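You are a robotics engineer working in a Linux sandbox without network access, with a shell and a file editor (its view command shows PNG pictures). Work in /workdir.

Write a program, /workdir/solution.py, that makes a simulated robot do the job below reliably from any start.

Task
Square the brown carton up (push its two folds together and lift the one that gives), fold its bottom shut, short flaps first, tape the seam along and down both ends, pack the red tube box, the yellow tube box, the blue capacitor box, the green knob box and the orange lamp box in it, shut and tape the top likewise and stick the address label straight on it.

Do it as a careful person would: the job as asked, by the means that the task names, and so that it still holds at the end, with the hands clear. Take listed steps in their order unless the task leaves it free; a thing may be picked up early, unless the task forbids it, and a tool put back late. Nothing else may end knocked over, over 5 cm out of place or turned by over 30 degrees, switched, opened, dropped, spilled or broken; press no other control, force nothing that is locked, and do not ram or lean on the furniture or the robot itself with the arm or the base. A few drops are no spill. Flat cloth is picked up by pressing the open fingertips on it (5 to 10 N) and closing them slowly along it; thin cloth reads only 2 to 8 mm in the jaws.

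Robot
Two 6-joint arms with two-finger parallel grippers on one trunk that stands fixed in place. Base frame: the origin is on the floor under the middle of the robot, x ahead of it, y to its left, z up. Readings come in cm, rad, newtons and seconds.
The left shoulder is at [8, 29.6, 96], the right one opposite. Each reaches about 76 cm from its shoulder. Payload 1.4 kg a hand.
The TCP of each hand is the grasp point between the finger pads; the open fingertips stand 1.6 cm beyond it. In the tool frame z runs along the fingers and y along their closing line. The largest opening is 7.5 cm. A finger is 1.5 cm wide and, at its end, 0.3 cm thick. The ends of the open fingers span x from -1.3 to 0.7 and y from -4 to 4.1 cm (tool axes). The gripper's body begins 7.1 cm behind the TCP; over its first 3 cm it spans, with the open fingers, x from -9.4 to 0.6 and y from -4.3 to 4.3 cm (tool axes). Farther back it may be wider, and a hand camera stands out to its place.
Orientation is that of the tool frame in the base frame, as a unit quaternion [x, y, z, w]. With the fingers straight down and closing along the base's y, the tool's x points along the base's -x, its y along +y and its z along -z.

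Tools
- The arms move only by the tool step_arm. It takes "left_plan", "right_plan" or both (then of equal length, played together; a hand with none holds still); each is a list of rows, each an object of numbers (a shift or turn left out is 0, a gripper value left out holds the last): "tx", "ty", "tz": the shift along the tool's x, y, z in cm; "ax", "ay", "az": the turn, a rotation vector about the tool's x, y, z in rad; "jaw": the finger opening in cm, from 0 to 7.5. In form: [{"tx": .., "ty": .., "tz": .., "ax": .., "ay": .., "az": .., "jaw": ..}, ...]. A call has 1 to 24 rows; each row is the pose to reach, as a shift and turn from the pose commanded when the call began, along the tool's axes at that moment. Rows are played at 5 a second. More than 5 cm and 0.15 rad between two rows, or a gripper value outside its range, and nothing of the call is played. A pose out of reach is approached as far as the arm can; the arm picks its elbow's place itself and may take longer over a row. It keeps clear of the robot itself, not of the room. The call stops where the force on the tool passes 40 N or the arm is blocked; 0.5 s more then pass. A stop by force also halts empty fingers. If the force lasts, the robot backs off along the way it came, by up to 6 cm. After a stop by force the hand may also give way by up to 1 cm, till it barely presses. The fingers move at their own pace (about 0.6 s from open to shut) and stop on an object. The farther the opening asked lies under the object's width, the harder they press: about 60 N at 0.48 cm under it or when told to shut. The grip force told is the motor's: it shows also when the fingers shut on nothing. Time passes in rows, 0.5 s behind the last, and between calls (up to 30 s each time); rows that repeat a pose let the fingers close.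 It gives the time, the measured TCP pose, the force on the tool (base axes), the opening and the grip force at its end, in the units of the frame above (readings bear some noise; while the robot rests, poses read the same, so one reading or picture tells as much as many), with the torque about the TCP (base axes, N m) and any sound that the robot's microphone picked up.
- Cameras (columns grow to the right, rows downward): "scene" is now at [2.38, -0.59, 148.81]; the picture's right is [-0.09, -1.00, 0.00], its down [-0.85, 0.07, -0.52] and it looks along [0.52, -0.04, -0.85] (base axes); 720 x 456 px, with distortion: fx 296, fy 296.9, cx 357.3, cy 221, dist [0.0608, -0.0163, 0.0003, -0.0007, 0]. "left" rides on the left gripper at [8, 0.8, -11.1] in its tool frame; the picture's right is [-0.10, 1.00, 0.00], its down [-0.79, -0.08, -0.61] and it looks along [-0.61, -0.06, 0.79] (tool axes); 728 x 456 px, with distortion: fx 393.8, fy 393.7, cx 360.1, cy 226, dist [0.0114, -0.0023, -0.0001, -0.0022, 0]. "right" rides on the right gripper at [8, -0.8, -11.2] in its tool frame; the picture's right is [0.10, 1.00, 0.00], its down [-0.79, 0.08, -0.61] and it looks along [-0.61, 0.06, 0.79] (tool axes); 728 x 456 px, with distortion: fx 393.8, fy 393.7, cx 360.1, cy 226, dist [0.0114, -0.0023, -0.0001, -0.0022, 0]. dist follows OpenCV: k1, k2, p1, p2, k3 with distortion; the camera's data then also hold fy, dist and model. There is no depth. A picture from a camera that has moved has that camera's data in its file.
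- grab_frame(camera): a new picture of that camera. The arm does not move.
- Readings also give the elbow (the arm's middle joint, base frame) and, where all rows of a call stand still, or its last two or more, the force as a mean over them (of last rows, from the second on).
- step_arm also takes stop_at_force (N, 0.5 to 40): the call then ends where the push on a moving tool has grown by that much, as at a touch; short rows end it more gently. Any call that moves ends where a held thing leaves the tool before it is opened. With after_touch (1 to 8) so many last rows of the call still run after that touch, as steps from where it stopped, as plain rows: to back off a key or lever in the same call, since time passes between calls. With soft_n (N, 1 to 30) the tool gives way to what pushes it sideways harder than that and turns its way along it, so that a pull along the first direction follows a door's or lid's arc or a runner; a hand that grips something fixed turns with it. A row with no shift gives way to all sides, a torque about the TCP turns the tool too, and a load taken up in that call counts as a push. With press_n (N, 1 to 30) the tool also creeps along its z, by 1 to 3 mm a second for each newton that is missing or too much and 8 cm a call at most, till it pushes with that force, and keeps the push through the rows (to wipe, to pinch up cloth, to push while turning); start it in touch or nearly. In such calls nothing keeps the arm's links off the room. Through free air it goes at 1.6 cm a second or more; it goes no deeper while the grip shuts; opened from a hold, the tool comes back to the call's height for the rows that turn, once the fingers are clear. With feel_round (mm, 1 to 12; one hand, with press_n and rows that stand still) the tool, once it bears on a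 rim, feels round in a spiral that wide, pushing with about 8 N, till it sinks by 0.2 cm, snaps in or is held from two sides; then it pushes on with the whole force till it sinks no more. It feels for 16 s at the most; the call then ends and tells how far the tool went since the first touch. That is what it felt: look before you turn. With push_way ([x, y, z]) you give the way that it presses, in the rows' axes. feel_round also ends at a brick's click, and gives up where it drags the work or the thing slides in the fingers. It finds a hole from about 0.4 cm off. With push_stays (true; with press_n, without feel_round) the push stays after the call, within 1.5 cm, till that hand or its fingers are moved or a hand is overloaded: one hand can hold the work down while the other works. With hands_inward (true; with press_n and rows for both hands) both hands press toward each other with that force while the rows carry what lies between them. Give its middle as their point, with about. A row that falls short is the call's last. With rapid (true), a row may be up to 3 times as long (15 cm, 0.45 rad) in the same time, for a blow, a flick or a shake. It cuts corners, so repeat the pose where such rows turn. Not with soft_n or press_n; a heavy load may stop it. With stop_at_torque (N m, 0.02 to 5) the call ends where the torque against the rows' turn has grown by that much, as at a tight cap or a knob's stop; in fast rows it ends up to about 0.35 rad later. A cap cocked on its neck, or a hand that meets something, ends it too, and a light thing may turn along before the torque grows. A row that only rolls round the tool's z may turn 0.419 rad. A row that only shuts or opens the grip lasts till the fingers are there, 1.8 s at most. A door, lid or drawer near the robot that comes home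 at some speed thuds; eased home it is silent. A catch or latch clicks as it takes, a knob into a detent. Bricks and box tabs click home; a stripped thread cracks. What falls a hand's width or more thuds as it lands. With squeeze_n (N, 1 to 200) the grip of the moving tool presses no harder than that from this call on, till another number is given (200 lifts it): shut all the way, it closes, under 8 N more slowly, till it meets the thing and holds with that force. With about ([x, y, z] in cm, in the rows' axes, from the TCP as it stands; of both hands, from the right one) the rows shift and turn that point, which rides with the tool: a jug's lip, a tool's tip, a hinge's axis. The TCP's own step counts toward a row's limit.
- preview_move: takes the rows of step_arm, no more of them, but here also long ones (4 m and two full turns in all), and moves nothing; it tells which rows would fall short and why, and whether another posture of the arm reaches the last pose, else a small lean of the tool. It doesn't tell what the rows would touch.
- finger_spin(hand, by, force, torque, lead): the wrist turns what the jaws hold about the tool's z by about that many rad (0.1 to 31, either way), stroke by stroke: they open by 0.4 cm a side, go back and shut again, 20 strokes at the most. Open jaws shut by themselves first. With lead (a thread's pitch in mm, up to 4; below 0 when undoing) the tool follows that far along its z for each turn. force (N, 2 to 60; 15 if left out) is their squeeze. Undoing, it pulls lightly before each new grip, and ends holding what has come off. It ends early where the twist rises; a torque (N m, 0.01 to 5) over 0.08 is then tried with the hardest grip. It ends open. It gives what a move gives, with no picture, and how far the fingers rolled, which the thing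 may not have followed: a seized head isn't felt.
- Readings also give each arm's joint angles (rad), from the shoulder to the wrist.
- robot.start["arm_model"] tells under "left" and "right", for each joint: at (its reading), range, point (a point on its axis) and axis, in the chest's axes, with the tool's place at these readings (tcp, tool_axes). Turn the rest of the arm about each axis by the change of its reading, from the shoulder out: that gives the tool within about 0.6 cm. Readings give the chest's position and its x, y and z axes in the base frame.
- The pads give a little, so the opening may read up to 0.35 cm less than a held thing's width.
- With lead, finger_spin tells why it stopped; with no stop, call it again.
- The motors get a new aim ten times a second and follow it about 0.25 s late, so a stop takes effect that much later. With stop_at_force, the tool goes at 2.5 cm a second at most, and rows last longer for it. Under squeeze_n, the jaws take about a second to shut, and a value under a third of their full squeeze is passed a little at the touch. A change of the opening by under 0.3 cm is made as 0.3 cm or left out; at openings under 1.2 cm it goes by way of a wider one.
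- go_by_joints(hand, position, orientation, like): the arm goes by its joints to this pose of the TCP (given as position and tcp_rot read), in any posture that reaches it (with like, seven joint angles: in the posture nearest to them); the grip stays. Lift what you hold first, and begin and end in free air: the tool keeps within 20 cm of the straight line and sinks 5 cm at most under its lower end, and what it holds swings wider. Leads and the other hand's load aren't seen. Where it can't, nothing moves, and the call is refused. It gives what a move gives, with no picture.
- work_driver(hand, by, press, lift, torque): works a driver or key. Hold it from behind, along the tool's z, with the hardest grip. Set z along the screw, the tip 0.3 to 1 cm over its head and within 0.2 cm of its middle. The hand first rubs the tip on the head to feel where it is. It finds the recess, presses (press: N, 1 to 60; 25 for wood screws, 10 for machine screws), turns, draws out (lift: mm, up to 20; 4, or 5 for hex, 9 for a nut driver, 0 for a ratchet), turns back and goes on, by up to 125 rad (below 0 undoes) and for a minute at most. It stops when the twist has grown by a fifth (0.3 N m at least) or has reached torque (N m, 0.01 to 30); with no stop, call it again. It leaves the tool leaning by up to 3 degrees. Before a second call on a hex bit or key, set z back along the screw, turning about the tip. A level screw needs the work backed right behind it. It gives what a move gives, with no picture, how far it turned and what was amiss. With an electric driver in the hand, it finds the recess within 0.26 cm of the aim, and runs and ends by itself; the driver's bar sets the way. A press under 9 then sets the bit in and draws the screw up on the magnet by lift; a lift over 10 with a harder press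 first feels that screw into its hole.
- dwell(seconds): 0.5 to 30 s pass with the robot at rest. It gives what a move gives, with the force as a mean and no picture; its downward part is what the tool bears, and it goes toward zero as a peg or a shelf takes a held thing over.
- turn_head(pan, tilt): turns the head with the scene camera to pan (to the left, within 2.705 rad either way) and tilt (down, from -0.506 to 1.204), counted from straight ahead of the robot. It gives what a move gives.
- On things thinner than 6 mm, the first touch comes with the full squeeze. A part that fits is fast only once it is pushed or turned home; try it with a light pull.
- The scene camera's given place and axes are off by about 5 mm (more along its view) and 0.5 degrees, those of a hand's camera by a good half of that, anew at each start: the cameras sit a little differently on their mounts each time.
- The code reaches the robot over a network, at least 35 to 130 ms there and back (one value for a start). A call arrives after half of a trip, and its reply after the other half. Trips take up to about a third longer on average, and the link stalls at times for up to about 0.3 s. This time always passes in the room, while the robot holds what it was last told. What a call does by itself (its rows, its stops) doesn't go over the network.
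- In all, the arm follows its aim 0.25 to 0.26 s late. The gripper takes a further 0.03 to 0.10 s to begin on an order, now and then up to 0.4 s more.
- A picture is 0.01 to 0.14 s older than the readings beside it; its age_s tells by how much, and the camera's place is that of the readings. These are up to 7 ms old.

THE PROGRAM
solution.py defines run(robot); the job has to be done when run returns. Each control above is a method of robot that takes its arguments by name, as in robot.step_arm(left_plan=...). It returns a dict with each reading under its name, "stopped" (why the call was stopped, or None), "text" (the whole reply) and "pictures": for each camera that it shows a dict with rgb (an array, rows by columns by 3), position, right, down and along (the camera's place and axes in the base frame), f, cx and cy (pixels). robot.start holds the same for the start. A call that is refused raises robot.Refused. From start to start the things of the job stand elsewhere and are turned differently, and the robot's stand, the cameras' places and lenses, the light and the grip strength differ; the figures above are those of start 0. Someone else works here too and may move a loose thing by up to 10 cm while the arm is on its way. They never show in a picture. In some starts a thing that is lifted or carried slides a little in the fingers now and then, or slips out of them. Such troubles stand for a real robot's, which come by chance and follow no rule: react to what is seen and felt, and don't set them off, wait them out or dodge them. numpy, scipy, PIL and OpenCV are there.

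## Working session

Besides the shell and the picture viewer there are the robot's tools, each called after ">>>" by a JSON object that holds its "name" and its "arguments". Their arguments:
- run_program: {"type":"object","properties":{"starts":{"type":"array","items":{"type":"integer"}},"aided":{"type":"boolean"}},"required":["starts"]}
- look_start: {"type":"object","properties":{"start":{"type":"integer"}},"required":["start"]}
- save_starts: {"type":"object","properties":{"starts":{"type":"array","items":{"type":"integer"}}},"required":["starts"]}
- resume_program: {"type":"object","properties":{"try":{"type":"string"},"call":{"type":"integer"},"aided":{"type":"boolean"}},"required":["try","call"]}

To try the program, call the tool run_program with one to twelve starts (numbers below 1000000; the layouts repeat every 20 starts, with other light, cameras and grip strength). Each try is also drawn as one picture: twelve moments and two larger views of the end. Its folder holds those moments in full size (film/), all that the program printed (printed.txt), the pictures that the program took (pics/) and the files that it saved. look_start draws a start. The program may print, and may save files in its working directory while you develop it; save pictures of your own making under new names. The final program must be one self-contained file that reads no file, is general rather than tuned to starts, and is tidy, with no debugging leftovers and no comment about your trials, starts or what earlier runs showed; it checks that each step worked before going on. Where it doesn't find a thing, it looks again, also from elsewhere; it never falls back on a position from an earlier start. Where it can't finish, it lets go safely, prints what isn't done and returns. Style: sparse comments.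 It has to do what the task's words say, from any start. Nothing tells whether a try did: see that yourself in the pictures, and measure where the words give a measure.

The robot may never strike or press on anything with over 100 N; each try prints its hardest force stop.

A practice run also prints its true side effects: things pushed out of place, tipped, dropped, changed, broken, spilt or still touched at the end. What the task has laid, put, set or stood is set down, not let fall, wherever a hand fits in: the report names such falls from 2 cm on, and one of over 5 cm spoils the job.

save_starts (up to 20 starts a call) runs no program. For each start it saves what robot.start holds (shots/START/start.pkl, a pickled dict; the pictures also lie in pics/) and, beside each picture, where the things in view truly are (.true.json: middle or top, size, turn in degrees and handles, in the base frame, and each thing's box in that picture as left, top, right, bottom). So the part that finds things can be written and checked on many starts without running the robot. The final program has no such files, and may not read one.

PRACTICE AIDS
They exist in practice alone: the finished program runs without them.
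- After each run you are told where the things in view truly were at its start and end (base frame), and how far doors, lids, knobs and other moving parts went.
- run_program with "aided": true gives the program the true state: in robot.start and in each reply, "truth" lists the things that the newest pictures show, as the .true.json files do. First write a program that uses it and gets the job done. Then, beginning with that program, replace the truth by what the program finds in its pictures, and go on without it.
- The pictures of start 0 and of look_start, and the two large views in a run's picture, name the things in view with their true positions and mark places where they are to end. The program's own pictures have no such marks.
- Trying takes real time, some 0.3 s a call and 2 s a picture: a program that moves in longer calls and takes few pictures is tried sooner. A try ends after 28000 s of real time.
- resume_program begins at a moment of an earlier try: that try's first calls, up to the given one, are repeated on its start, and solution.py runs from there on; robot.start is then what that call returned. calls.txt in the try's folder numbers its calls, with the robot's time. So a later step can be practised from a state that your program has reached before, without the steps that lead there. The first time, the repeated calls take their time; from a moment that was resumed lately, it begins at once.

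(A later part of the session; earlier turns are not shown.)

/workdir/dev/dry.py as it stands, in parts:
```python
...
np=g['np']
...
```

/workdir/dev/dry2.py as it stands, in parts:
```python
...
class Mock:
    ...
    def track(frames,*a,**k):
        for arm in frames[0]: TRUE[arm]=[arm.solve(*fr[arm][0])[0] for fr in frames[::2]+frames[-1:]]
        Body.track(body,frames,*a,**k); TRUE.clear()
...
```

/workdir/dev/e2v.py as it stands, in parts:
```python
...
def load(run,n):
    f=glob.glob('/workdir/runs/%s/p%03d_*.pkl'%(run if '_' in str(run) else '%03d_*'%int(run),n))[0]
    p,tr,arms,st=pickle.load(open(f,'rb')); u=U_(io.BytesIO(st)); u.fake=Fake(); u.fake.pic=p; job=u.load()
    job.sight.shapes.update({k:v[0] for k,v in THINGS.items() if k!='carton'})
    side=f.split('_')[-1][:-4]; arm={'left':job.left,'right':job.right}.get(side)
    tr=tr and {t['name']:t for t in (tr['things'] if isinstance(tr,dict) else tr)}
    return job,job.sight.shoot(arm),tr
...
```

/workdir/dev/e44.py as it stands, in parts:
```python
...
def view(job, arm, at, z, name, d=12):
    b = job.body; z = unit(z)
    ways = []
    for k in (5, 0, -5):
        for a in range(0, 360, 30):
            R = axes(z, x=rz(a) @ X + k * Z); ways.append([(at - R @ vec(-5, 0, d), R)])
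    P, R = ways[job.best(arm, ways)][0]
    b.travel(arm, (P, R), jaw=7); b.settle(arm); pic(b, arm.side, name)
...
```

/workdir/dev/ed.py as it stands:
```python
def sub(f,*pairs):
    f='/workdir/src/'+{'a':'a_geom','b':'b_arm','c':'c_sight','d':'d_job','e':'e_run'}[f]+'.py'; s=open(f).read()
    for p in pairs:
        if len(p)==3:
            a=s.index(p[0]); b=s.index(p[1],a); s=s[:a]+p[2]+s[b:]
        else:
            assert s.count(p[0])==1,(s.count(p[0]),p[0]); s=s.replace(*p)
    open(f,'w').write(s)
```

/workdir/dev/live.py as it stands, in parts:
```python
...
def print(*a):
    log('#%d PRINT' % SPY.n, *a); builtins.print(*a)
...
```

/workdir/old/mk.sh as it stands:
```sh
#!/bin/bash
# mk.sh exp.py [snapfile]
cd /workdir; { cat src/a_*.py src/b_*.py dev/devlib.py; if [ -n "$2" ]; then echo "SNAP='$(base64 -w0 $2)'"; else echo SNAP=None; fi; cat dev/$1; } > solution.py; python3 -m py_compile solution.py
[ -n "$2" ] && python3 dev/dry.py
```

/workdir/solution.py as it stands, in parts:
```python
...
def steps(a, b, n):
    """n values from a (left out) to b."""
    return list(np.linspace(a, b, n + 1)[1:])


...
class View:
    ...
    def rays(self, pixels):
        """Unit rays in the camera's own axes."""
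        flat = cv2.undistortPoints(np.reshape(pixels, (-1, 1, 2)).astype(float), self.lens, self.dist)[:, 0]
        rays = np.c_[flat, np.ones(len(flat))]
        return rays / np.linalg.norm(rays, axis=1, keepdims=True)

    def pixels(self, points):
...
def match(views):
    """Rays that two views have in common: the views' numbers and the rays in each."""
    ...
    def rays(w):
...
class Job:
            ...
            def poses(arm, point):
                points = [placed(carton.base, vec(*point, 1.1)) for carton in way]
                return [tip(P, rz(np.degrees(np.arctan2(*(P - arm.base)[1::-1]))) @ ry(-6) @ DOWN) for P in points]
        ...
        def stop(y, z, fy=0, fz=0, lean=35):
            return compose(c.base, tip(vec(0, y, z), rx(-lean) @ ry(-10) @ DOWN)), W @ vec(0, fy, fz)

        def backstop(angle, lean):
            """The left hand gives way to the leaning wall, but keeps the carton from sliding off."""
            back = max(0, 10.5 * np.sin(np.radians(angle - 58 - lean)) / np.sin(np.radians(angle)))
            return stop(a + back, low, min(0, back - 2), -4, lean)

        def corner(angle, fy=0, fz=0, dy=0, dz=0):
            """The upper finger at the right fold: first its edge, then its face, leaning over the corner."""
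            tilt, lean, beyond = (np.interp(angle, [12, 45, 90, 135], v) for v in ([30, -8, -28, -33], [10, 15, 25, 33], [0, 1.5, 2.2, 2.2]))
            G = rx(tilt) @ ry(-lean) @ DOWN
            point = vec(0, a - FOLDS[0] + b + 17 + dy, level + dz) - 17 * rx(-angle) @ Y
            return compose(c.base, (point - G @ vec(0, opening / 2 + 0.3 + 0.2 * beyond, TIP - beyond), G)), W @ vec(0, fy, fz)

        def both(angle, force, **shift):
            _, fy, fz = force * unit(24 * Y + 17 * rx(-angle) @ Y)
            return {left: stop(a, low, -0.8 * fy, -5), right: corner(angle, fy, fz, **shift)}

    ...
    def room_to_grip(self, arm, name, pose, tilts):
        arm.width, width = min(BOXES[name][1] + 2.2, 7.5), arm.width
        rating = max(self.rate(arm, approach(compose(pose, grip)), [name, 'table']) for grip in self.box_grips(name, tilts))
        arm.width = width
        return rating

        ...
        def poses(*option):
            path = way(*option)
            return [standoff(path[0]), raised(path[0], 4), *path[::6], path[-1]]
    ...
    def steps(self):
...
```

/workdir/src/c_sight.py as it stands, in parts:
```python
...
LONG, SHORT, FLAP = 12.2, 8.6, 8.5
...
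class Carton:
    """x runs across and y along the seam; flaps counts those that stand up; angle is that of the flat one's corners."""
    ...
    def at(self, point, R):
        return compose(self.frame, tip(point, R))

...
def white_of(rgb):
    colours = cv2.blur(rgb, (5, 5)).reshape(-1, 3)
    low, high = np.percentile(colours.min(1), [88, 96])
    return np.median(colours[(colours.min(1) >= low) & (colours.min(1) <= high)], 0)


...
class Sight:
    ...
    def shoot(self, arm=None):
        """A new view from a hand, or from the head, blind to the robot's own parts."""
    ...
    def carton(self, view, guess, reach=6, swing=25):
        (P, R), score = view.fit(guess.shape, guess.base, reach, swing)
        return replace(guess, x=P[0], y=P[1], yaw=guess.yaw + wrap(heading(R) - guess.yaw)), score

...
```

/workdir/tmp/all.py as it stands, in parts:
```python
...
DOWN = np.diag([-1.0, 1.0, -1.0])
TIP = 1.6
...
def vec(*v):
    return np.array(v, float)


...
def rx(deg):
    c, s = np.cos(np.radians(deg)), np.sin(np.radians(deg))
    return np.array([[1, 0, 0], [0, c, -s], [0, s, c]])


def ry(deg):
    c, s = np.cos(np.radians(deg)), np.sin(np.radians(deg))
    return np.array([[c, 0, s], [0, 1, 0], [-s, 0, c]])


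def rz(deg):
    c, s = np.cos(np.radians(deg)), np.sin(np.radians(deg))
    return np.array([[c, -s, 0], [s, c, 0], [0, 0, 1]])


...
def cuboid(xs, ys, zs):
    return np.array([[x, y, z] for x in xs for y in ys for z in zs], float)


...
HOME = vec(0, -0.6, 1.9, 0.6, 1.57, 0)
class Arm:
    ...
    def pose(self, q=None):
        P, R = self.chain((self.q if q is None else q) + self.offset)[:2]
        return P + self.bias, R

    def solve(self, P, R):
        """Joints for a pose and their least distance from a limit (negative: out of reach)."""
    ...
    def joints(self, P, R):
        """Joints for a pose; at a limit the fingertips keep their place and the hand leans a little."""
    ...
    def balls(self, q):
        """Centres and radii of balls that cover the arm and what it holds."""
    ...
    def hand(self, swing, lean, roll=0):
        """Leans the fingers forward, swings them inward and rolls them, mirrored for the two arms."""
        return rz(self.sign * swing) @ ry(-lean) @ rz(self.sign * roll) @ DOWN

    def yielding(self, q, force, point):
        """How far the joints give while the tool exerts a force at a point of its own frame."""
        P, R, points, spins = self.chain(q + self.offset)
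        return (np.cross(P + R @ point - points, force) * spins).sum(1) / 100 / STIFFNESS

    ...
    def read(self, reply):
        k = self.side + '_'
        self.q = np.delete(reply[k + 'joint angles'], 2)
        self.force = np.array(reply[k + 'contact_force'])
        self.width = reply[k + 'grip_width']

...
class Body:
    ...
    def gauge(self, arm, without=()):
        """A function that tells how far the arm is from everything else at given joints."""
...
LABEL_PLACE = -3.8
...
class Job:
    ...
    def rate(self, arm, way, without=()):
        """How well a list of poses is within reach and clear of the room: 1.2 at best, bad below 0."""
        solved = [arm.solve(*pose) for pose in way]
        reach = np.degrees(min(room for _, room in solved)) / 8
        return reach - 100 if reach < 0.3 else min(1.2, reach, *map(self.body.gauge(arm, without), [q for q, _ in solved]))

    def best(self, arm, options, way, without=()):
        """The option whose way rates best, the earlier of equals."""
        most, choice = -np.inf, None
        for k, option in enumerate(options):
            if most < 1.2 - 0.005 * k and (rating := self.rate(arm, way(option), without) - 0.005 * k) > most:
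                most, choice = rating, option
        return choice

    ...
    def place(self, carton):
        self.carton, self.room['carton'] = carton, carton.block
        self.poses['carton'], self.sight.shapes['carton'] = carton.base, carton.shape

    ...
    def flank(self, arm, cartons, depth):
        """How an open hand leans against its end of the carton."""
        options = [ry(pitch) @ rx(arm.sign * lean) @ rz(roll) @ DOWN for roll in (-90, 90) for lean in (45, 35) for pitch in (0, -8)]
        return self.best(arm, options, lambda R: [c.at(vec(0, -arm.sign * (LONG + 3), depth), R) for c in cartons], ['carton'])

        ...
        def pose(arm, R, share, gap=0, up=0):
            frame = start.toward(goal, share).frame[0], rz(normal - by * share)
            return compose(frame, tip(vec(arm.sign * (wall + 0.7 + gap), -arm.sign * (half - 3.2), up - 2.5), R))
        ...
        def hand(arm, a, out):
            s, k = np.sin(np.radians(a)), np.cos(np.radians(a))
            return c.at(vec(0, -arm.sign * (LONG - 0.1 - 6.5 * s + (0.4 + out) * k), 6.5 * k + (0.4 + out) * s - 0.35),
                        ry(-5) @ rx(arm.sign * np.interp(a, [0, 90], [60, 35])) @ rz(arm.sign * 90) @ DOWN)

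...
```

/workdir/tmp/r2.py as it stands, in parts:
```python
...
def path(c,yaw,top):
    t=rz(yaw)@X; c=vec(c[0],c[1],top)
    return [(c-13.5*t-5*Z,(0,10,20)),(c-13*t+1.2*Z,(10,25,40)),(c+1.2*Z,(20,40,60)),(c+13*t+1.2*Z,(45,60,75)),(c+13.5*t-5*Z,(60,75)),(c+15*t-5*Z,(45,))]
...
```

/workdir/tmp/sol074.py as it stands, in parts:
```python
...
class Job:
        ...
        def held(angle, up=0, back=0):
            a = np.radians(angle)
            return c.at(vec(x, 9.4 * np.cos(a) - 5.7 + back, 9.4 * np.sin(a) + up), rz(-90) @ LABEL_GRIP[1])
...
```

```bash
cd /workdir; cat > tmp/q24.py <<'EOF'
exec(open('/workdir/dev/e2v.py').read())
import json
from PIL import Image
job,v,tr=load('079_start13',769)
for a in job.arms: a.q=HOME.copy(); a.offset[:]=0; a.bias[:]=0; a.width=7.5; a.goal=HOME.copy(); a.busy=False; a.held=a.held[:0]
b,left,right=job.body,job.left,job.right
for d in sorted(glob.glob('runs/083_start*')):
    fs=sorted(glob.glob(d+'/pics/*_scene.json'),key=lambda f:int(os.path.basename(f).split('_')[0]))
    if len(fs)<10: continue
    p=json.load(open(fs[-1])); p['rgb']=np.array(Image.open(fs[-1][:-4]+'png').convert('RGB'))
    cam=job.sight.cameras[None]; cam.skew[:]=0; cam.white=white_of(p['rgb']); b.robot.pic=p
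    w=job.sight.shoot()
    c,sc=job.sight.carton(w,Carton('upright',38,-6,19),14,40)
    job.place(c)
    for k in list(job.room):
        if k not in ('platform','mast','table','carton'): del job.room[k]
    left.width=6; right.width=0; left.goal=HOME; right.goal=HOME
    H=job.flank(left,[c],-2.5); left.goal=left.joints(*c.at(vec(-2,LONG+0.2,-2.5),H))
    lanes=LABEL_PLACE+vec(0,-2.4,2.4)
    opts=[(swing,lean) for lean in (8,15,25) for swing in (0,-20,20,70)]
    way=lambda o:[c.at(point,right.hand(*o)) for point in cuboid(lanes,[-5,5.6],[0.3])]
    o=job.best(right,opts,way,['carton'])
    q,room=right.solve(*c.at(vec(lanes[0],-5,0.3),right.hand(*o)))
    print(d[-3:],np.array([c.x,c.y,c.yaw,sc]),o,round(job.rate(right,way(o),['carton']),2),'q',q,'room',round(room,2),'clear',round(b.gauge(right,['carton'])(q),1))
EOF
python3 tmp/q24.py
```

```text
201 [ 44.8  -12.07  19.     0.87] (0, 8) 1.2 q [ 0.31  0.54  1.59  0.87  1.57 -0.02] room 0.66 clear 10.7
203 [41.3  -1.59 17.62  0.88] (0, 8) 1.2 q [0.58 0.59 1.51 0.91 1.61 0.27] room 0.63 clear 10.7
204 [ 47.55 -16.41  19.15   0.82] (0, 8) 1.2 q [ 0.2   0.6   1.5   0.91  1.55 -0.14] room 0.63 clear 10.7
206 [41.25 -3.3  22.06  0.96] (0, 8) 1.2 q [0.54 0.56 1.55 0.89 1.59 0.16] room 0.65 clear 10.7
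208 [38.8  -5.9  14.85  0.88] (0, 8) 1.2 q [0.53 0.42 1.77 0.82 1.61 0.27] room 0.72 clear 10.7
209 [40.54 -2.62 21.27  0.88] (0, 8) 1.2 q [0.57 0.55 1.57 0.88 1.6  0.19] room 0.65 clear 10.7
211 [40.17 -2.79 17.62  0.9 ] (0, 8) 1.2 q [0.57 0.53 1.61 0.87 1.61 0.26] room 0.66 clear 10.7
213 [40.61 -1.66 16.08  0.91] (0, 8) 1.2 q [0.59 0.56 1.55 0.89 1.61 0.31] room 0.64 clear 10.7
214 [ 44.04 -10.81  14.7    0.91] (0, 8) 1.2 q [0.35 0.51 1.63 0.86 1.58 0.1 ] room 0.67 clear 10.7
215 [ 42.35 -15.99  16.38   0.94] (0, 8) 1.2 q [ 0.24  0.41  1.79  0.81  1.56 -0.05] room 0.73 clear 10.7
216 [41.52 -3.11 20.97  0.74] (0, 8) 1.2 q [0.55 0.57 1.53 0.9  1.6  0.18] room 0.64 clear 10.7
```

View /workdir/runs/083_start208/film.png

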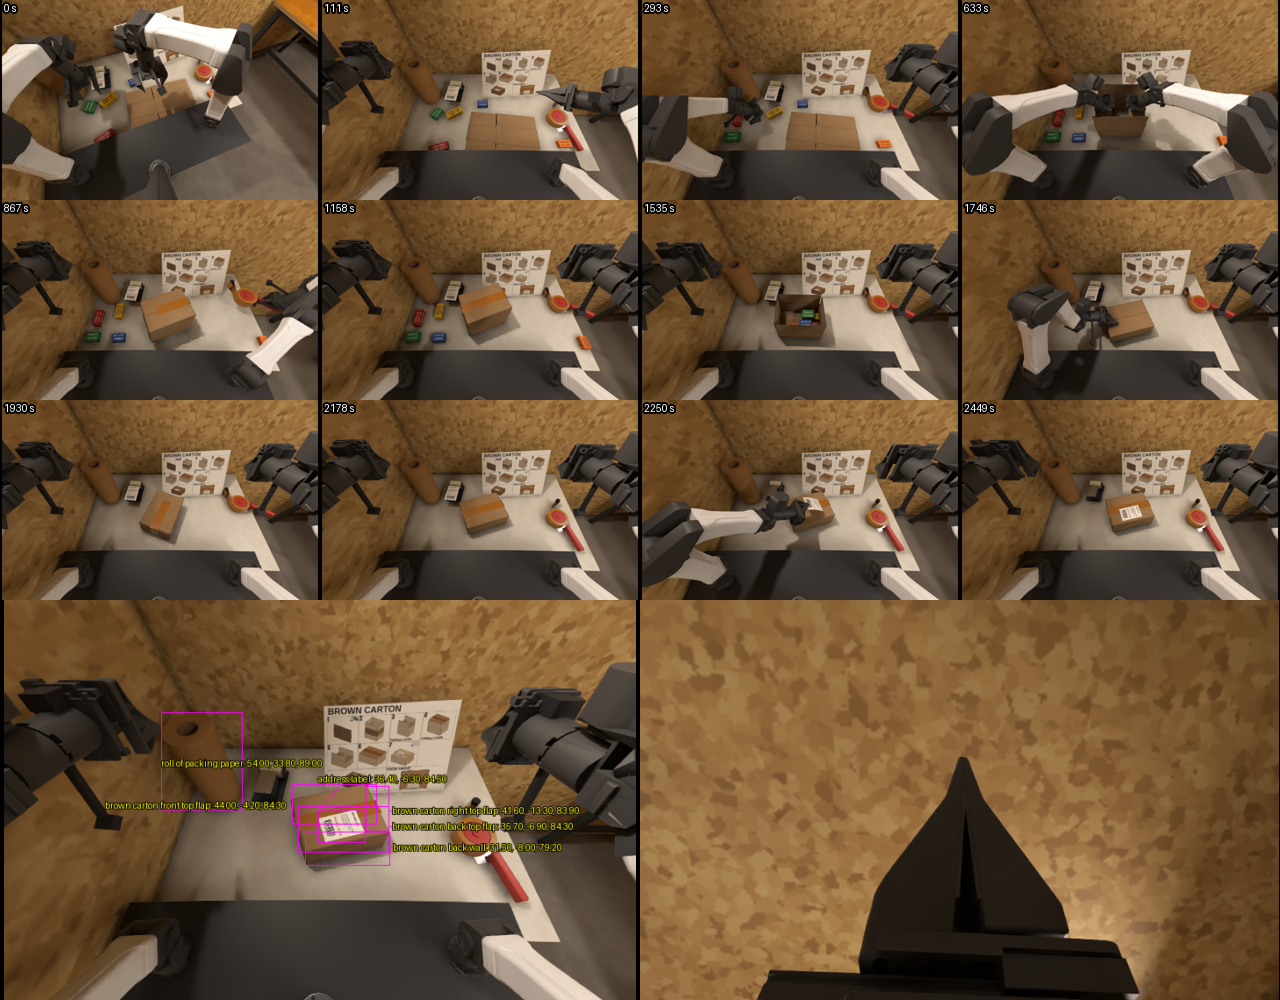

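```bash
cd /workdir; cat >> tmp/q24.py <<'EOF'
    CS=globals().setdefault('CS',{}); CS[d[-3:]]=c
    G=right.hand(*o)
    lq=left.goal.copy(); left.goal=lq+left.yielding(lq,rz(c.yaw)@(-2*Y),vec(0,0,TIP))
    out=[]
    for lane in lanes:
        q=right.joints(*c.at(vec(lane,5.6,0.3),G)); aim=q+right.yielding(q,rz(c.yaw)@vec(0,3,-6),vec(0,0,TIP))
        g=b.gauge(right,['carton','table','platform']); out+=[g(q),g(aim)]
    pr,rr=right.balls(aim); pl,rl=left.balls(left.goal); D=np.linalg.norm(pr[:,None]-pl,axis=2)-rr[:,None]-rl
    i,j=np.unravel_index(D.argmin(),D.shape)
    print('    H x',H[:,0],'z',H[:,2],np.array(out),i,j,right.pose(aim)[0]-right.pose(q)[0])
pickle.dump({k:(c.x,c.y,c.yaw) for k,c in CS.items()},open('tmp/cs.pkl','wb'))
EOF
python3 tmp/q24.py
```

```text
201 [ 44.8  -12.07  19.     0.87] (0, 8) 1.2 q [ 0.31  0.54  1.59  0.87  1.57 -0.02] room 0.66 clear 10.7
    H x [-0.    0.71 -0.71] z [ 0.   -0.71 -0.71] [ 0.66 -0.12  0.59 -0.25  0.83  0.27] 9 11 [-1.03  1.19 -1.5 ]
203 [41.3  -1.59 17.62  0.88] (0, 8) 1.2 q [0.58 0.59 1.51 0.91 1.61 0.27] room 0.63 clear 10.7
    H x [-0.    0.71 -0.71] z [ 0.   -0.71 -0.71] [ 0.75 -0.1   0.72 -0.24  0.94  0.3 ] 9 11 [-0.87  1.25 -1.69]
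204 [ 47.55 -16.41  19.15   0.82] (0, 8) 1.2 q [ 0.2   0.6   1.5   0.91  1.55 -0.14] room 0.63 clear 10.7
    H x [-0.    0.71 -0.71] z [ 0.   -0.71 -0.71] [ 0.66 -0.15  0.57 -0.27  0.81  0.25] 9 11 [-1.16  1.23 -1.56]
206 [41.25 -3.3  22.06  0.96] (0, 8) 1.2 q [0.54 0.56 1.55 0.89 1.59 0.16] room 0.65 clear 10.7
    H x [-0.    0.71 -0.71] z [ 0.   -0.71 -0.71] [ 0.69 -0.12  0.66 -0.24  0.9   0.31] 9 11 [-1.01  1.16 -1.61]
208 [38.8  -5.9  14.85  0.88] (0, 8) 1.2 q [0.53 0.42 1.77 0.82 1.61 0.27] room 0.72 clear 10.7
    H x [-0.    0.71 -0.71] z [ 0.   -0.71 -0.71] [ 0.72 -0.08  0.68 -0.22  0.91  0.27] 9 11 [-0.68  1.21 -1.37]
209 [40.54 -2.62 21.27  0.88] (0, 8) 1.2 q [0.57 0.55 1.57 0.88 1.6  0.19] room 0.65 clear 10.7
    H x [-0.    0.71 -0.71] z [ 0.   -0.71 -0.71] [ 0.71 -0.11  0.68 -0.24  0.92  0.31] 9 11 [-0.96  1.17 -1.6 ]
211 [40.17 -2.79 17.62  0.9 ] (0, 8) 1.2 q [0.57 0.53 1.61 0.87 1.61 0.26] room 0.66 clear 10.7
    H x [-0.    0.71 -0.71] z [ 0.   -0.71 -0.71] [ 0.74 -0.08  0.71 -0.23  0.93  0.3 ] 9 11 [-0.83  1.22 -1.57]
213 [40.61 -1.66 16.08  0.91] (0, 8) 1.2 q [0.59 0.56 1.55 0.89 1.61 0.31] room 0.64 clear 10.7
    H x [-0.    0.71 -0.71] z [ 0.   -0.71 -0.71] [ 0.76 -0.08  0.73 -0.24  0.95  0.3 ] 9 11 [-0.8   1.26 -1.65]
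214 [ 44.04 -10.81  14.7    0.91] (0, 8) 1.2 q [0.35 0.51 1.63 0.86 1.58 0.1 ] room 0.67 clear 10.7
    H x [-0.    0.71 -0.71] z [ 0.   -0.71 -0.71] [ 0.68 -0.11  0.62 -0.26  0.84  0.24] 9 11 [-0.85  1.24 -1.49]
215 [ 42.35 -15.99  16.38   0.94] (0, 8) 1.2 q [ 0.24  0.41  1.79  0.81  1.56 -0.05] room 0.73 clear 10.7
    H x [-0.    0.71 -0.71] z [ 0.   -0.71 -0.71] [ 0.65 -0.09  0.58 -0.2   0.83  0.27] 9 11 [-0.91  1.15 -1.26]
216 [41.52 -3.11 20.97  0.74] (0, 8) 1.2 q [0.55 0.57 1.53 0.9  1.6  0.18] room 0.64 clear 10.7
    H x [-0.    0.71 -0.71] z [ 0.   -0.71 -0.71] [ 0.71 -0.12  0.67 -0.25  0.91  0.31] 9 11 [-0.98  1.18 -1.63]
```

```bash
cd /workdir; cat > tmp/p2.py <<'EOF'
import sys; sys.path.insert(0,'dev')
from ed import sub
sub('d',
("""    def flank(self, arm, cartons, depth):
        \"\"\"How an open hand leans against its end of the carton.\"\"\"
        options = [ry(pitch) @ rx(arm.sign * lean) @ rz(roll) @ DOWN for roll in (-90, 90) for lean in (45, 35) for pitch in (0, -8)]
""","""    def flank(self, arm, cartons, depth, leans=(45, 35)):
        \"\"\"How an open hand leans against its end of the carton.\"\"\"
        options = [ry(pitch) @ rx(arm.sign * lean) @ rz(roll) @ DOWN for roll in (-90, 90) for lean in leans for pitch in (0, -8)]
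"""),
("lanes, H = LABEL_PLACE + vec(0, -2.4, 2.4), self.flank(left, [c], -2.5)","lanes, H = LABEL_PLACE + vec(0, -2.4, 2.4), self.flank(left, [c], -2.5, (62, 55, 45))"),
("""        G = self.best(right, [right.hand(swing, lean) for lean in (8, 15, 25) for swing in (0, -20, 20, 70)],
                      lambda G: [c.at(point, G) for point in cuboid(lanes, [-5, 5.6], [0.3])], ['carton'])
""","""        # The robot keeps its hands apart by their aims, which run ahead of a pushing hand.
        G = self.best(right, [right.hand(swing, lean) for lean in (8, 15, 25) for swing in (0, -20, 20, 70)],
                      lambda G: [c.at(point, G) for point in cuboid(lanes, [-5, 8], [0.3])], ['carton'])
"""))
EOF
python3 tmp/p2.py; sed -i 's/H=job.flank(left,\[c\],-2.5)/H=job.flank(left,[c],-2.5,(62,55,45))/; s/\[-5,5.6\]/[-5,8]/' tmp/q24.py; python3 tmp/q24.py; cat dev/dry2.py
```

```text
201 [ 44.8  -12.07  19.     0.87] (0, 8) 1.2 q [ 0.31  0.54  1.59  0.87  1.57 -0.02] room 0.66 clear 10.7
    H x [-0.    0.47 -0.88] z [ 0.   -0.88 -0.47] [4.32 2.85 4.23 2.87 4.38 3.17] 9 7 [-1.03  1.19 -1.5 ]
203 [41.3  -1.59 17.62  0.88] (0, 8) 1.2 q [0.58 0.59 1.51 0.91 1.61 0.27] room 0.63 clear 10.7
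    H x [-0.    0.47 -0.88] z [ 0.   -0.88 -0.47] [4.44 2.94 4.48 2.93 4.5  3.21] 9 7 [-0.87  1.25 -1.69]
204 [ 47.55 -16.41  19.15   0.82] (0, 8) 1.2 q [ 0.2   0.6   1.5   0.91  1.55 -0.14] room 0.63 clear 10.7
    H x [-0.    0.47 -0.88] z [ 0.   -0.88 -0.47] [4.3  2.73 4.17 2.76 4.36 3.06] 9 7 [-1.16  1.23 -1.56]
206 [41.25 -3.3  22.06  0.96] (0, 8) 1.2 q [0.54 0.56 1.55 0.89 1.59 0.16] room 0.65 clear 10.7
    H x [-0.    0.47 -0.88] z [ 0.   -0.88 -0.47] [4.38 2.88 4.36 2.9  4.46 3.21] 9 7 [-1.01  1.16 -1.61]
208 [38.8  -5.9  14.85  0.88] (0, 8) 1.2 q [0.53 0.42 1.77 0.82 1.61 0.27] room 0.72 clear 10.7
    H x [-0.    0.47 -0.88] z [ 0.   -0.88 -0.47] [4.4  3.13 4.41 3.09 4.47 3.38] 9 7 [-0.68  1.21 -1.37]
209 [40.54 -2.62 21.27  0.88] (0, 8) 1.2 q [0.57 0.55 1.57 0.88 1.6  0.19] room 0.65 clear 10.7
    H x [-0.    0.47 -0.88] z [ 0.   -0.88 -0.47] [4.4  2.92 4.39 2.93 4.48 3.24] 9 7 [-0.96  1.17 -1.6 ]
211 [40.17 -2.79 17.62  0.9 ] (0, 8) 1.2 q [0.57 0.53 1.61 0.87 1.61 0.26] room 0.66 clear 10.7
    H x [-0.    0.47 -0.88] z [ 0.   -0.88 -0.47] [4.42 3.   4.45 2.99 4.49 3.28] 9 7 [-0.83  1.22 -1.57]
213 [40.61 -1.66 16.08  0.91] (0, 8) 1.2 q [0.59 0.56 1.55 0.89 1.61 0.31] room 0.64 clear 10.7
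    H x [-0.    0.47 -0.88] z [ 0.   -0.88 -0.47] [4.45 2.99 4.49 2.97 4.5  3.25] 9 7 [-0.8   1.26 -1.65]
214 [ 44.04 -10.81  14.7    0.91] (0, 8) 1.2 q [0.35 0.51 1.63 0.86 1.58 0.1 ] room 0.67 clear 10.7
    H x [-0.    0.47 -0.88] z [ 0.   -0.88 -0.47] [4.34 2.96 4.32 2.94 4.4  3.21] 9 7 [-0.85  1.24 -1.49]
215 [ 42.35 -15.99  16.38   0.94] (0, 8) 1.2 q [ 0.24  0.41  1.79  0.81  1.56 -0.05] room 0.73 clear 10.7
    H x [-0.    0.47 -0.88] z [ 0.   -0.88 -0.47] [4.31 3.02 4.19 3.02 4.38 3.32] 9 7 [-0.91  1.15 -1.26]
216 [41.52 -3.11 20.97  0.74] (0, 8) 1.2 q [0.55 0.57 1.53 0.9  1.6  0.18] room 0.64 clear 10.7
    H x [-0.    0.47 -0.88] z [ 0.   -0.88 -0.47] [4.39 2.89 4.39 2.9  4.47 3.2 ] 9 7 [-0.98  1.18 -1.63]
"""offline dry run of the whole job on layouts: python3 dev/dry2.py 0 8 ..."""
import os,sys,traceback,pickle,time,glob
src=''.join(open(f).read() for f in sorted(glob.glob('/workdir/src/[a-e]_*.py')))
open('/workdir/tmp/all.py','w').write(src); exec(compile(src,'/workdir/tmp/all.py','exec'))
np.set_printoptions(precision=1,suppress=True,linewidth=170)
LAY=pickle.load(open('/workdir/tmp/lay0.pkl','rb'))
FIX={8:((54,-23,3),(-20,-5)),15:((59,-24,1),(-15,-5)),12:(None,(-5,-5)),1:((64,-13,-3),(-10,-5))}
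NM={'red':'red tube box','yellow':'yellow tube box','blue':'blue capacitor box','green':'green knob box','orange':'orange lamp box'}
SEEN=set()
def layout(s):
    card,sh,T=LAY[s]; c,h=FIX.get(s,(None,None))
    if c: card=vec(c[0],c[1],74),rz(c[2])
    if h: sh=vec(*h,0)
    P={'card':card,'table':(vec(63.2,-2.3,74)+sh,rz(0)),'gun':(vec(57,-41.6,76.9)+sh,rz(10)),'paper':(vec(74,38.8,74)+sh,rz(0))}
    for k,n in {**NM,'label':'address label','carton':'brown carton'}.items(): P[k]=np.array(T[n]['centre']),rz(T[n]['yaw']+90)
    return P
SKIP=('drive','track','glide','move','shift','travel','joints','<listcomp>','<dictcomp>','<genexpr>','<lambda>','press','jaws','fold','roll','attempt','tried','rest')
def where():
    st=[x for x in traceback.extract_stack() if x.filename.endswith('all.py') and x.name not in SKIP]
    return '%s/%s:%d'%(st[-2].name[:7] if len(st)>1 else '',st[-1].name,st[-1].lineno)
class Mock:
    Refused=RuntimeError
    def __getattr__(s,k): return lambda **kw:s.start
def one(s,verbose):
    P=layout(s); worst={}; near={}; rows=[0]; ev=[]
    robot=Mock(); robot.start=pickle.load(open(f'/workdir/shots/{s}/start.pkl','rb')); body=Body(robot); body.note=lambda r:r
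    def drive(aims,jaws=None,**o):
        b=body; rows[0]+=max(map(len,aims.values())); b.heard+='rip'; f=where()
        for a,w in (jaws or {}).items():
            a.width=w
            if 'squeeze_n' in o: a.width=2.1 if 'lift_gun' in f else BOXES[last[0]][1]-.1 if '/pick' in f else 0
        for a,qs in aims.items():
            if np.abs(qs[-1]-a.aim).max()<1e-9 and not jaws: continue
            room=b.room; o_=b.left if a is b.right else b.right
            loaded=a.load is not None and np.any(a.load[0]); off=qs[-1]-a.goal
            pts=[q-off*(k/len(qs) if loaded else 0) for k,q in enumerate(qs)][::2]+[a.goal] if not loaded else [a.goal]
            pts=TRUE.pop(a,pts)
            for name in [k for k in room if k not in('carton','far','low') and not (k==last[0] and f.split('/')[1][:5] in('reach','pick:','lift_','strok','stick','peel_','lay_g'))]+['arm']:
                b.room={name:room[name]} if name!='arm' else {'far':(np.ones(3)*999,np.eye(3),np.ones(3))}
                if name!='arm': o_.balls=lambda q:(np.full((1,3),999.),np.ones(1))
                c=b.gauge(a); o_.__dict__.pop('balls',None)
                d=c(a.goal) if name=='arm' and len(aims)>1 else min(map(c,pts))
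                if d<(0.5 if name!='table' else -3 if len(a.held) else -0.6):
                    k=(f,a.side[0],name); near[k]=min(d,near.get(k,9))
            b.room=room
        for a in aims: a.q=a.goal.copy(); a.aim=aims[a][-1]
    TRUE={}
    def track(frames,*a,**k):
        for arm in frames[0]: TRUE[arm]=[arm.solve(*fr[arm][0])[0] for fr in frames[::2]+frames[-1:]]
        Body.track(body,frames,*a,**k); TRUE.clear()
    body.drive=drive; body.track=track; body.wait=body.settle=body.realign=lambda *a,**k:None
    for arm in body.arms:
        def joints(P,R,arm=arm):
            q,room=arm.solve(P,R)
            if room<0.04:
                k=(arm.side[0],where()); j=np.argmin(np.minimum(q-LIMITS[:,0],LIMITS[:,1]-q))+1
                if k not in worst or room<worst[k][0]: worst[k]=(room,j,P.round())
            return Arm.joints(arm,P,R)
        arm.joints=joints
    sight=Sight(body); last=[None]
    class V:
        def fit(s,shape,pose,*a): return pose,1
        def taped(s,*a): return np.ones(3,bool)
        def agreement(s,*a): return np.zeros(1)
    def spot(name,views,reach=None): sight.poses.setdefault(name,P[name]); last[0]=name; return True
    sight.shoot=lambda arm=None:V(); sight.calibrate=lambda:[]; sight.spot=spot; sight.measure=lambda n,v,r:(sight.poses[n],1)
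    sight.flat_carton=lambda v:Carton('flat',*P['carton'][0][:2],heading(P['carton'][1])); sight.carton=lambda v,g,*a:(g,1); sight.gun_grip=lambda a,g:g
    job=Job(body,sight); t0=time.time()
    def stroke(ways,force):
        Job.stroke(job,ways,force)
        if len(ways)==1:
            way=list(ways.values())[0]; n=min(job.unpacked,key=lambda n:np.linalg.norm((job.poses[n][0]-way[0][0])[:2])); job.poses[n]=(job.poses[n][0]+way[-1][0]-way[0][0],job.poses[n][1]); last[0]=n
    job.stroke=stroke
    def look():
        if job.carton.stance=='flat' and job.carton.angle>60 and not moved: moved.append(1); job.place(replace(job.carton,y=job.carton.y-3.5,x=job.carton.x+1,angle=80))
        job.rest(); return V()
    job.look=look; job.shows=lambda *a:False; moved=[]
    for n in ('put_aside','draw_out','lay_gun'):
        def w(*a,n=n):
            r=getattr(Job,n)(job,*a); k='gun' if n=='lay_gun' else a[0]; e='%s%s(%.0f,%.0f,%.0f)'%('DRAW ' if n=='draw_out' else '',k[:3],*job.poses[k][0][:2],heading(job.poses[k][1]))
            if e not in ev: ev.append(e)
        setattr(job,n,w)
    job.attempt=job.tried=lambda f,*a,**k:(f(*a),True)[1]; err=''
    try:
        for what,step in job.steps():
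            step()
            if what.startswith('lay the'): ev.append('EDGE %.1f'%(job.gun_spot[0][1]-job.edges[2]))
            if what.startswith('square'): ev.append('sq %.1f'%job.carton.x)
            if what.startswith('pack'): ev.append(' '.join('%s[%.0f %.1f %.1f]'%(n[0],b[0],b[1],b[3]) for n,b in job.berths.items()))
            if what.startswith('stick'): ev.append('lab y %.1f'%job.carton.y)
    except Exception as e: err=' | '.join('%s:%d'%(x.name,x.lineno) for x in traceback.extract_tb(e.__traceback__)[1:])+' '+repr(e)
    print('==',s,'bench',np.array(job.bench),' '.join(ev),'rows',rows[0],'%.0fs'%(time.time()-t0),err and 'ERR '+err)
    lim=0.5 if verbose else 0
    o=['IK %s %s %.0f q%d'%(*k,np.degrees(v[0]),v[1]) for k,v in worst.items() if verbose or v[0]<-0.03]+['%s %s %s %.1f'%(k[0],k[1],k[2],v) for k,v in near.items() if v<lim]
    o=[x for x in o if x not in SEEN]; SEEN.update(o)
    if o: print('    '+'; '.join(o))
    return job
if __name__=='__main__':
    for s in sys.argv[1:]:
        if s!='-v': one(int(s),'-v' in sys.argv)
```

```bash
cd /workdir; awk 'length>132{print FILENAME":"FNR": "length": "$0}' src/*.py; (python3 dev/dry2.py 0 1 2 3 4 5 6 7 8 9 > tmp/dA.txt 2>&1 & python3 dev/dry2.py 10 11 12 13 14 15 16 17 18 19 > tmp/dB.txt 2>&1; wait); cat tmp/dA.txt tmp/dB.txt | grep -o -E "^== [0-9]+|ERR.*|[^;]*(rub_l|flank)[^;]*" | tr '\n' ' '
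```

```text
src/b_arm.py:87: 138:         links = np.vstack([elbow, np.linspace(knee, pitch, 6), (pitch + wrist) / 2 + 3 * motor, np.linspace(wrist, wrist + 6 * motor, 3)])
src/c_sight.py:262: 133:             rows += [np.r_[i, j, rays[k], other_rays[best[k]]] for k in good if np.linalg.norm(rays[k] - other_rays[best[k]]) > 0.03]
src/c_sight.py:323: 136:                     cv2.circle(view.clear, view.pixels(centre).astype(int).tolist(), int(1.2 * radius * view.lens[0, 0] / depth), 0, -1)
src/d_job.py:308: 141:             tilt, lean, beyond = (np.interp(angle, [12, 45, 90, 135], v) for v in ([30, -8, -28, -33], [10, 15, 25, 33], [0, 1.5, 2.2, 2.2]))
src/d_job.py:331: 152:         body.track([{left: stop(a + 0.25, low, -4 * s, -6), right: corner(angle, 6 * s * flat, -2.5 * flat, dy=gap * (s - 1))} for s in steps(0, 1, 8)])
src/d_job.py:343: 135:         body.track([both(x, np.interp(x - angle, [0, 15], [7 if flat else 2, 6])) for x in steps(angle, 88, 3 + int(88 - angle) // 3)])
src/d_job.py:346: 139:         body.track([{left: backstop(x, lean), right: corner(x, np.interp(x, [88, 112], [4, 0]), -np.interp(x, [88, 112, 138], [10, 8, 6]))}
src/d_job.py:349: 140:         body.track([{right: corner(x, 0, -np.interp(x, [85, 138], [0, 4]), dz=np.interp(x, [65, 90], [2, 0]))} for x in steps(138, 65, 24)])
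src/d_job.py:499: 135:         arm = max(self.arms, key=lambda a: min(self.room_to_grip(a, name, pose, tilts), 0.5) - 0.2 * a.sign * np.sign(pose[0][1] + 10))
== 0 == 1 == 2 == 3 == 4 == 5 == 6 == 7 == 8 == 9 == 10 == 11 == 12 == 13 == 14 == 15 == 16 == 17 == 18 == 19 
```

```bash
cd /workdir; cat > tmp/p3.py <<'EOF'
import sys; sys.path.insert(0,'dev')
from ed import sub
sub('b',("""        links = np.vstack([elbow, np.linspace(knee, pitch, 6), (pitch + wrist) / 2 + 3 * motor, np.linspace(wrist, wrist + 6 * motor, 3)])
""","""        links = np.vstack([elbow, np.linspace(knee, pitch, 6),
                           (pitch + wrist) / 2 + 3 * motor, np.linspace(wrist, wrist + 6 * motor, 3)])
"""))
sub('c',("""            rows += [np.r_[i, j, rays[k], other_rays[best[k]]] for k in good if np.linalg.norm(rays[k] - other_rays[best[k]]) > 0.03]
""","""            rows += [np.r_[i, j, a, b] for a, b in zip(rays[good], other_rays[best[good]]) if np.linalg.norm(a - b) > 0.03]
"""),
("""                    cv2.circle(view.clear, view.pixels(centre).astype(int).tolist(), int(1.2 * radius * view.lens[0, 0] / depth), 0, -1)
""","""                    size = int(1.2 * radius * view.lens[0, 0] / depth)
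                    cv2.circle(view.clear, view.pixels(centre).astype(int).tolist(), size, 0, -1)
"""))
sub('d',("""            tilt, lean, beyond = (np.interp(angle, [12, 45, 90, 135], v) for v in ([30, -8, -28, -33], [10, 15, 25, 33], [0, 1.5, 2.2, 2.2]))
""","""            tilt, lean, beyond = (np.interp(angle, [12, 45, 90, 135], values)
                                  for values in ([30, -8, -28, -33], [10, 15, 25, 33], [0, 1.5, 2.2, 2.2]))
"""),
("""        body.track([{left: stop(a + 0.25, low, -4 * s, -6), right: corner(angle, 6 * s * flat, -2.5 * flat, dy=gap * (s - 1))} for s in steps(0, 1, 8)])
""","""        body.track([{left: stop(a + 0.25, low, -4 * s, -6), right: corner(angle, 6 * s * flat, -2.5 * flat, dy=gap * (s - 1))}
                    for s in steps(0, 1, 8)])
"""),
("""        body.track([both(x, np.interp(x - angle, [0, 15], [7 if flat else 2, 6])) for x in steps(angle, 88, 3 + int(88 - angle) // 3)])
""","""        body.track([both(x, np.interp(x - angle, [0, 15], [7 if flat else 2, 6]))
                    for x in steps(angle, 88, 3 + int(88 - angle) // 3)])
"""),
("""        body.track([{left: backstop(x, lean), right: corner(x, np.interp(x, [88, 112], [4, 0]), -np.interp(x, [88, 112, 138], [10, 8, 6]))}
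""","""        body.track([{left: backstop(x, lean),
                     right: corner(x, np.interp(x, [88, 112], [4, 0]), -np.interp(x, [88, 112, 138], [10, 8, 6]))}
"""),
("""        body.track([{right: corner(x, 0, -np.interp(x, [85, 138], [0, 4]), dz=np.interp(x, [65, 90], [2, 0]))} for x in steps(138, 65, 24)])
""","""        body.track([{right: corner(x, 0, -np.interp(x, [85, 138], [0, 4]), dz=np.interp(x, [65, 90], [2, 0]))}
                    for x in steps(138, 65, 24)])
"""),
("""        pose = self.poses[name]
        arm = max(self.arms, key=lambda a: min(self.room_to_grip(a, name, pose, tilts), 0.5) - 0.2 * a.sign * np.sign(pose[0][1] + 10))
""","""        pose = self.poses[name]
        side = np.sign(pose[0][1] + 10)
        arm = max(self.arms, key=lambda a: min(self.room_to_grip(a, name, pose, tilts), 0.5) - 0.2 * a.sign * side)
"""))
EOF
python3 tmp/p3.py; cat dev/mk.sh; python3 dev/dry2.py 7 11 | cut -c1-400; dev/mk.sh -f; python3 -c "import ast;ast.parse(open('solution.py').read())"; python3 -m pyflakes solution.py 2>&1 | head; wc -l solution.py; cp solution.py old/final_084.py
python3 - <<'EOF'
exec(open('/workdir/dev/e2v.py').read())
import json
from PIL import Image
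# the matcher on saved calibration pictures
job,v,tr=load('079_start13',769)
vs=[]
for f in sorted(glob.glob('runs/083_start207/pics/*_left.json'))[:4]:
    p=json.load(open(f)); p['rgb']=np.array(Image.open(f[:-4]+'png').convert('RGB')); job.body.robot.pic=p
    vs.append(job.sight.shoot(job.left))
print([x.shape for x in match(vs)])
job.sight.shoot()
EOF
```

```text
#!/bin/bash
# mk.sh [-f] | [script-lines|file.py [snapfile]]
cd /workdir
if [ "$1" == "-f" ]; then cat src/[a-e]_*.py > solution.py
else { cat src/[a-d]_*.py dev/live.py; if [ -n "$2" ]; then echo "SNAP='$(base64 -w0 $2)'"; else echo SNAP=None; fi
 if [ -f "$1" ]; then cat $1; elif [ -n "$1" ]; then echo "def script(job):"; echo "    $1"; fi; } > solution.py; fi
python3 -m py_compile solution.py
== 7 bench [40.  0.] gun(49,-49,55) EDGE 10.5 gre(30,36,90) ora(30,-56,0) yel(54,32,90) red(43,39,0) blu(31,27,45) sq 39.0 r[-3 -5.1 4.0] y[3 -6.1 4.0] b[-3 -4.9 7.0] g[3 -5.1 7.2] o[-3 5.1 3.0] gun(52,-47,10) lab y -10.6 rows 7438 17s 
    put_asi/pick:1387 l wall -0.0; pick/reach_for:1057 l wall -0.0
== 11 bench [41.  0.] gun(56,-42,55) EDGE 7.5 yel(34,46,90) ora(36,-46,0) blu(43,48,90) red(54,48,0) sq 39.0 r[-3 -1.5 4.0] y[3 -5.1 4.0] b[-3 -5.1 7.0] g[3 -6.5 7.2] o[3 5.1 3.0] gun(57,-37,10) lab y -3.0 rows 7114 13s 
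    pack_bo/pick:1389 l table -0.6
python3.13: No module named pyflakes
1889 solution.py
[(1083,), (1083,), (1083, 3), (1083, 3)]
```

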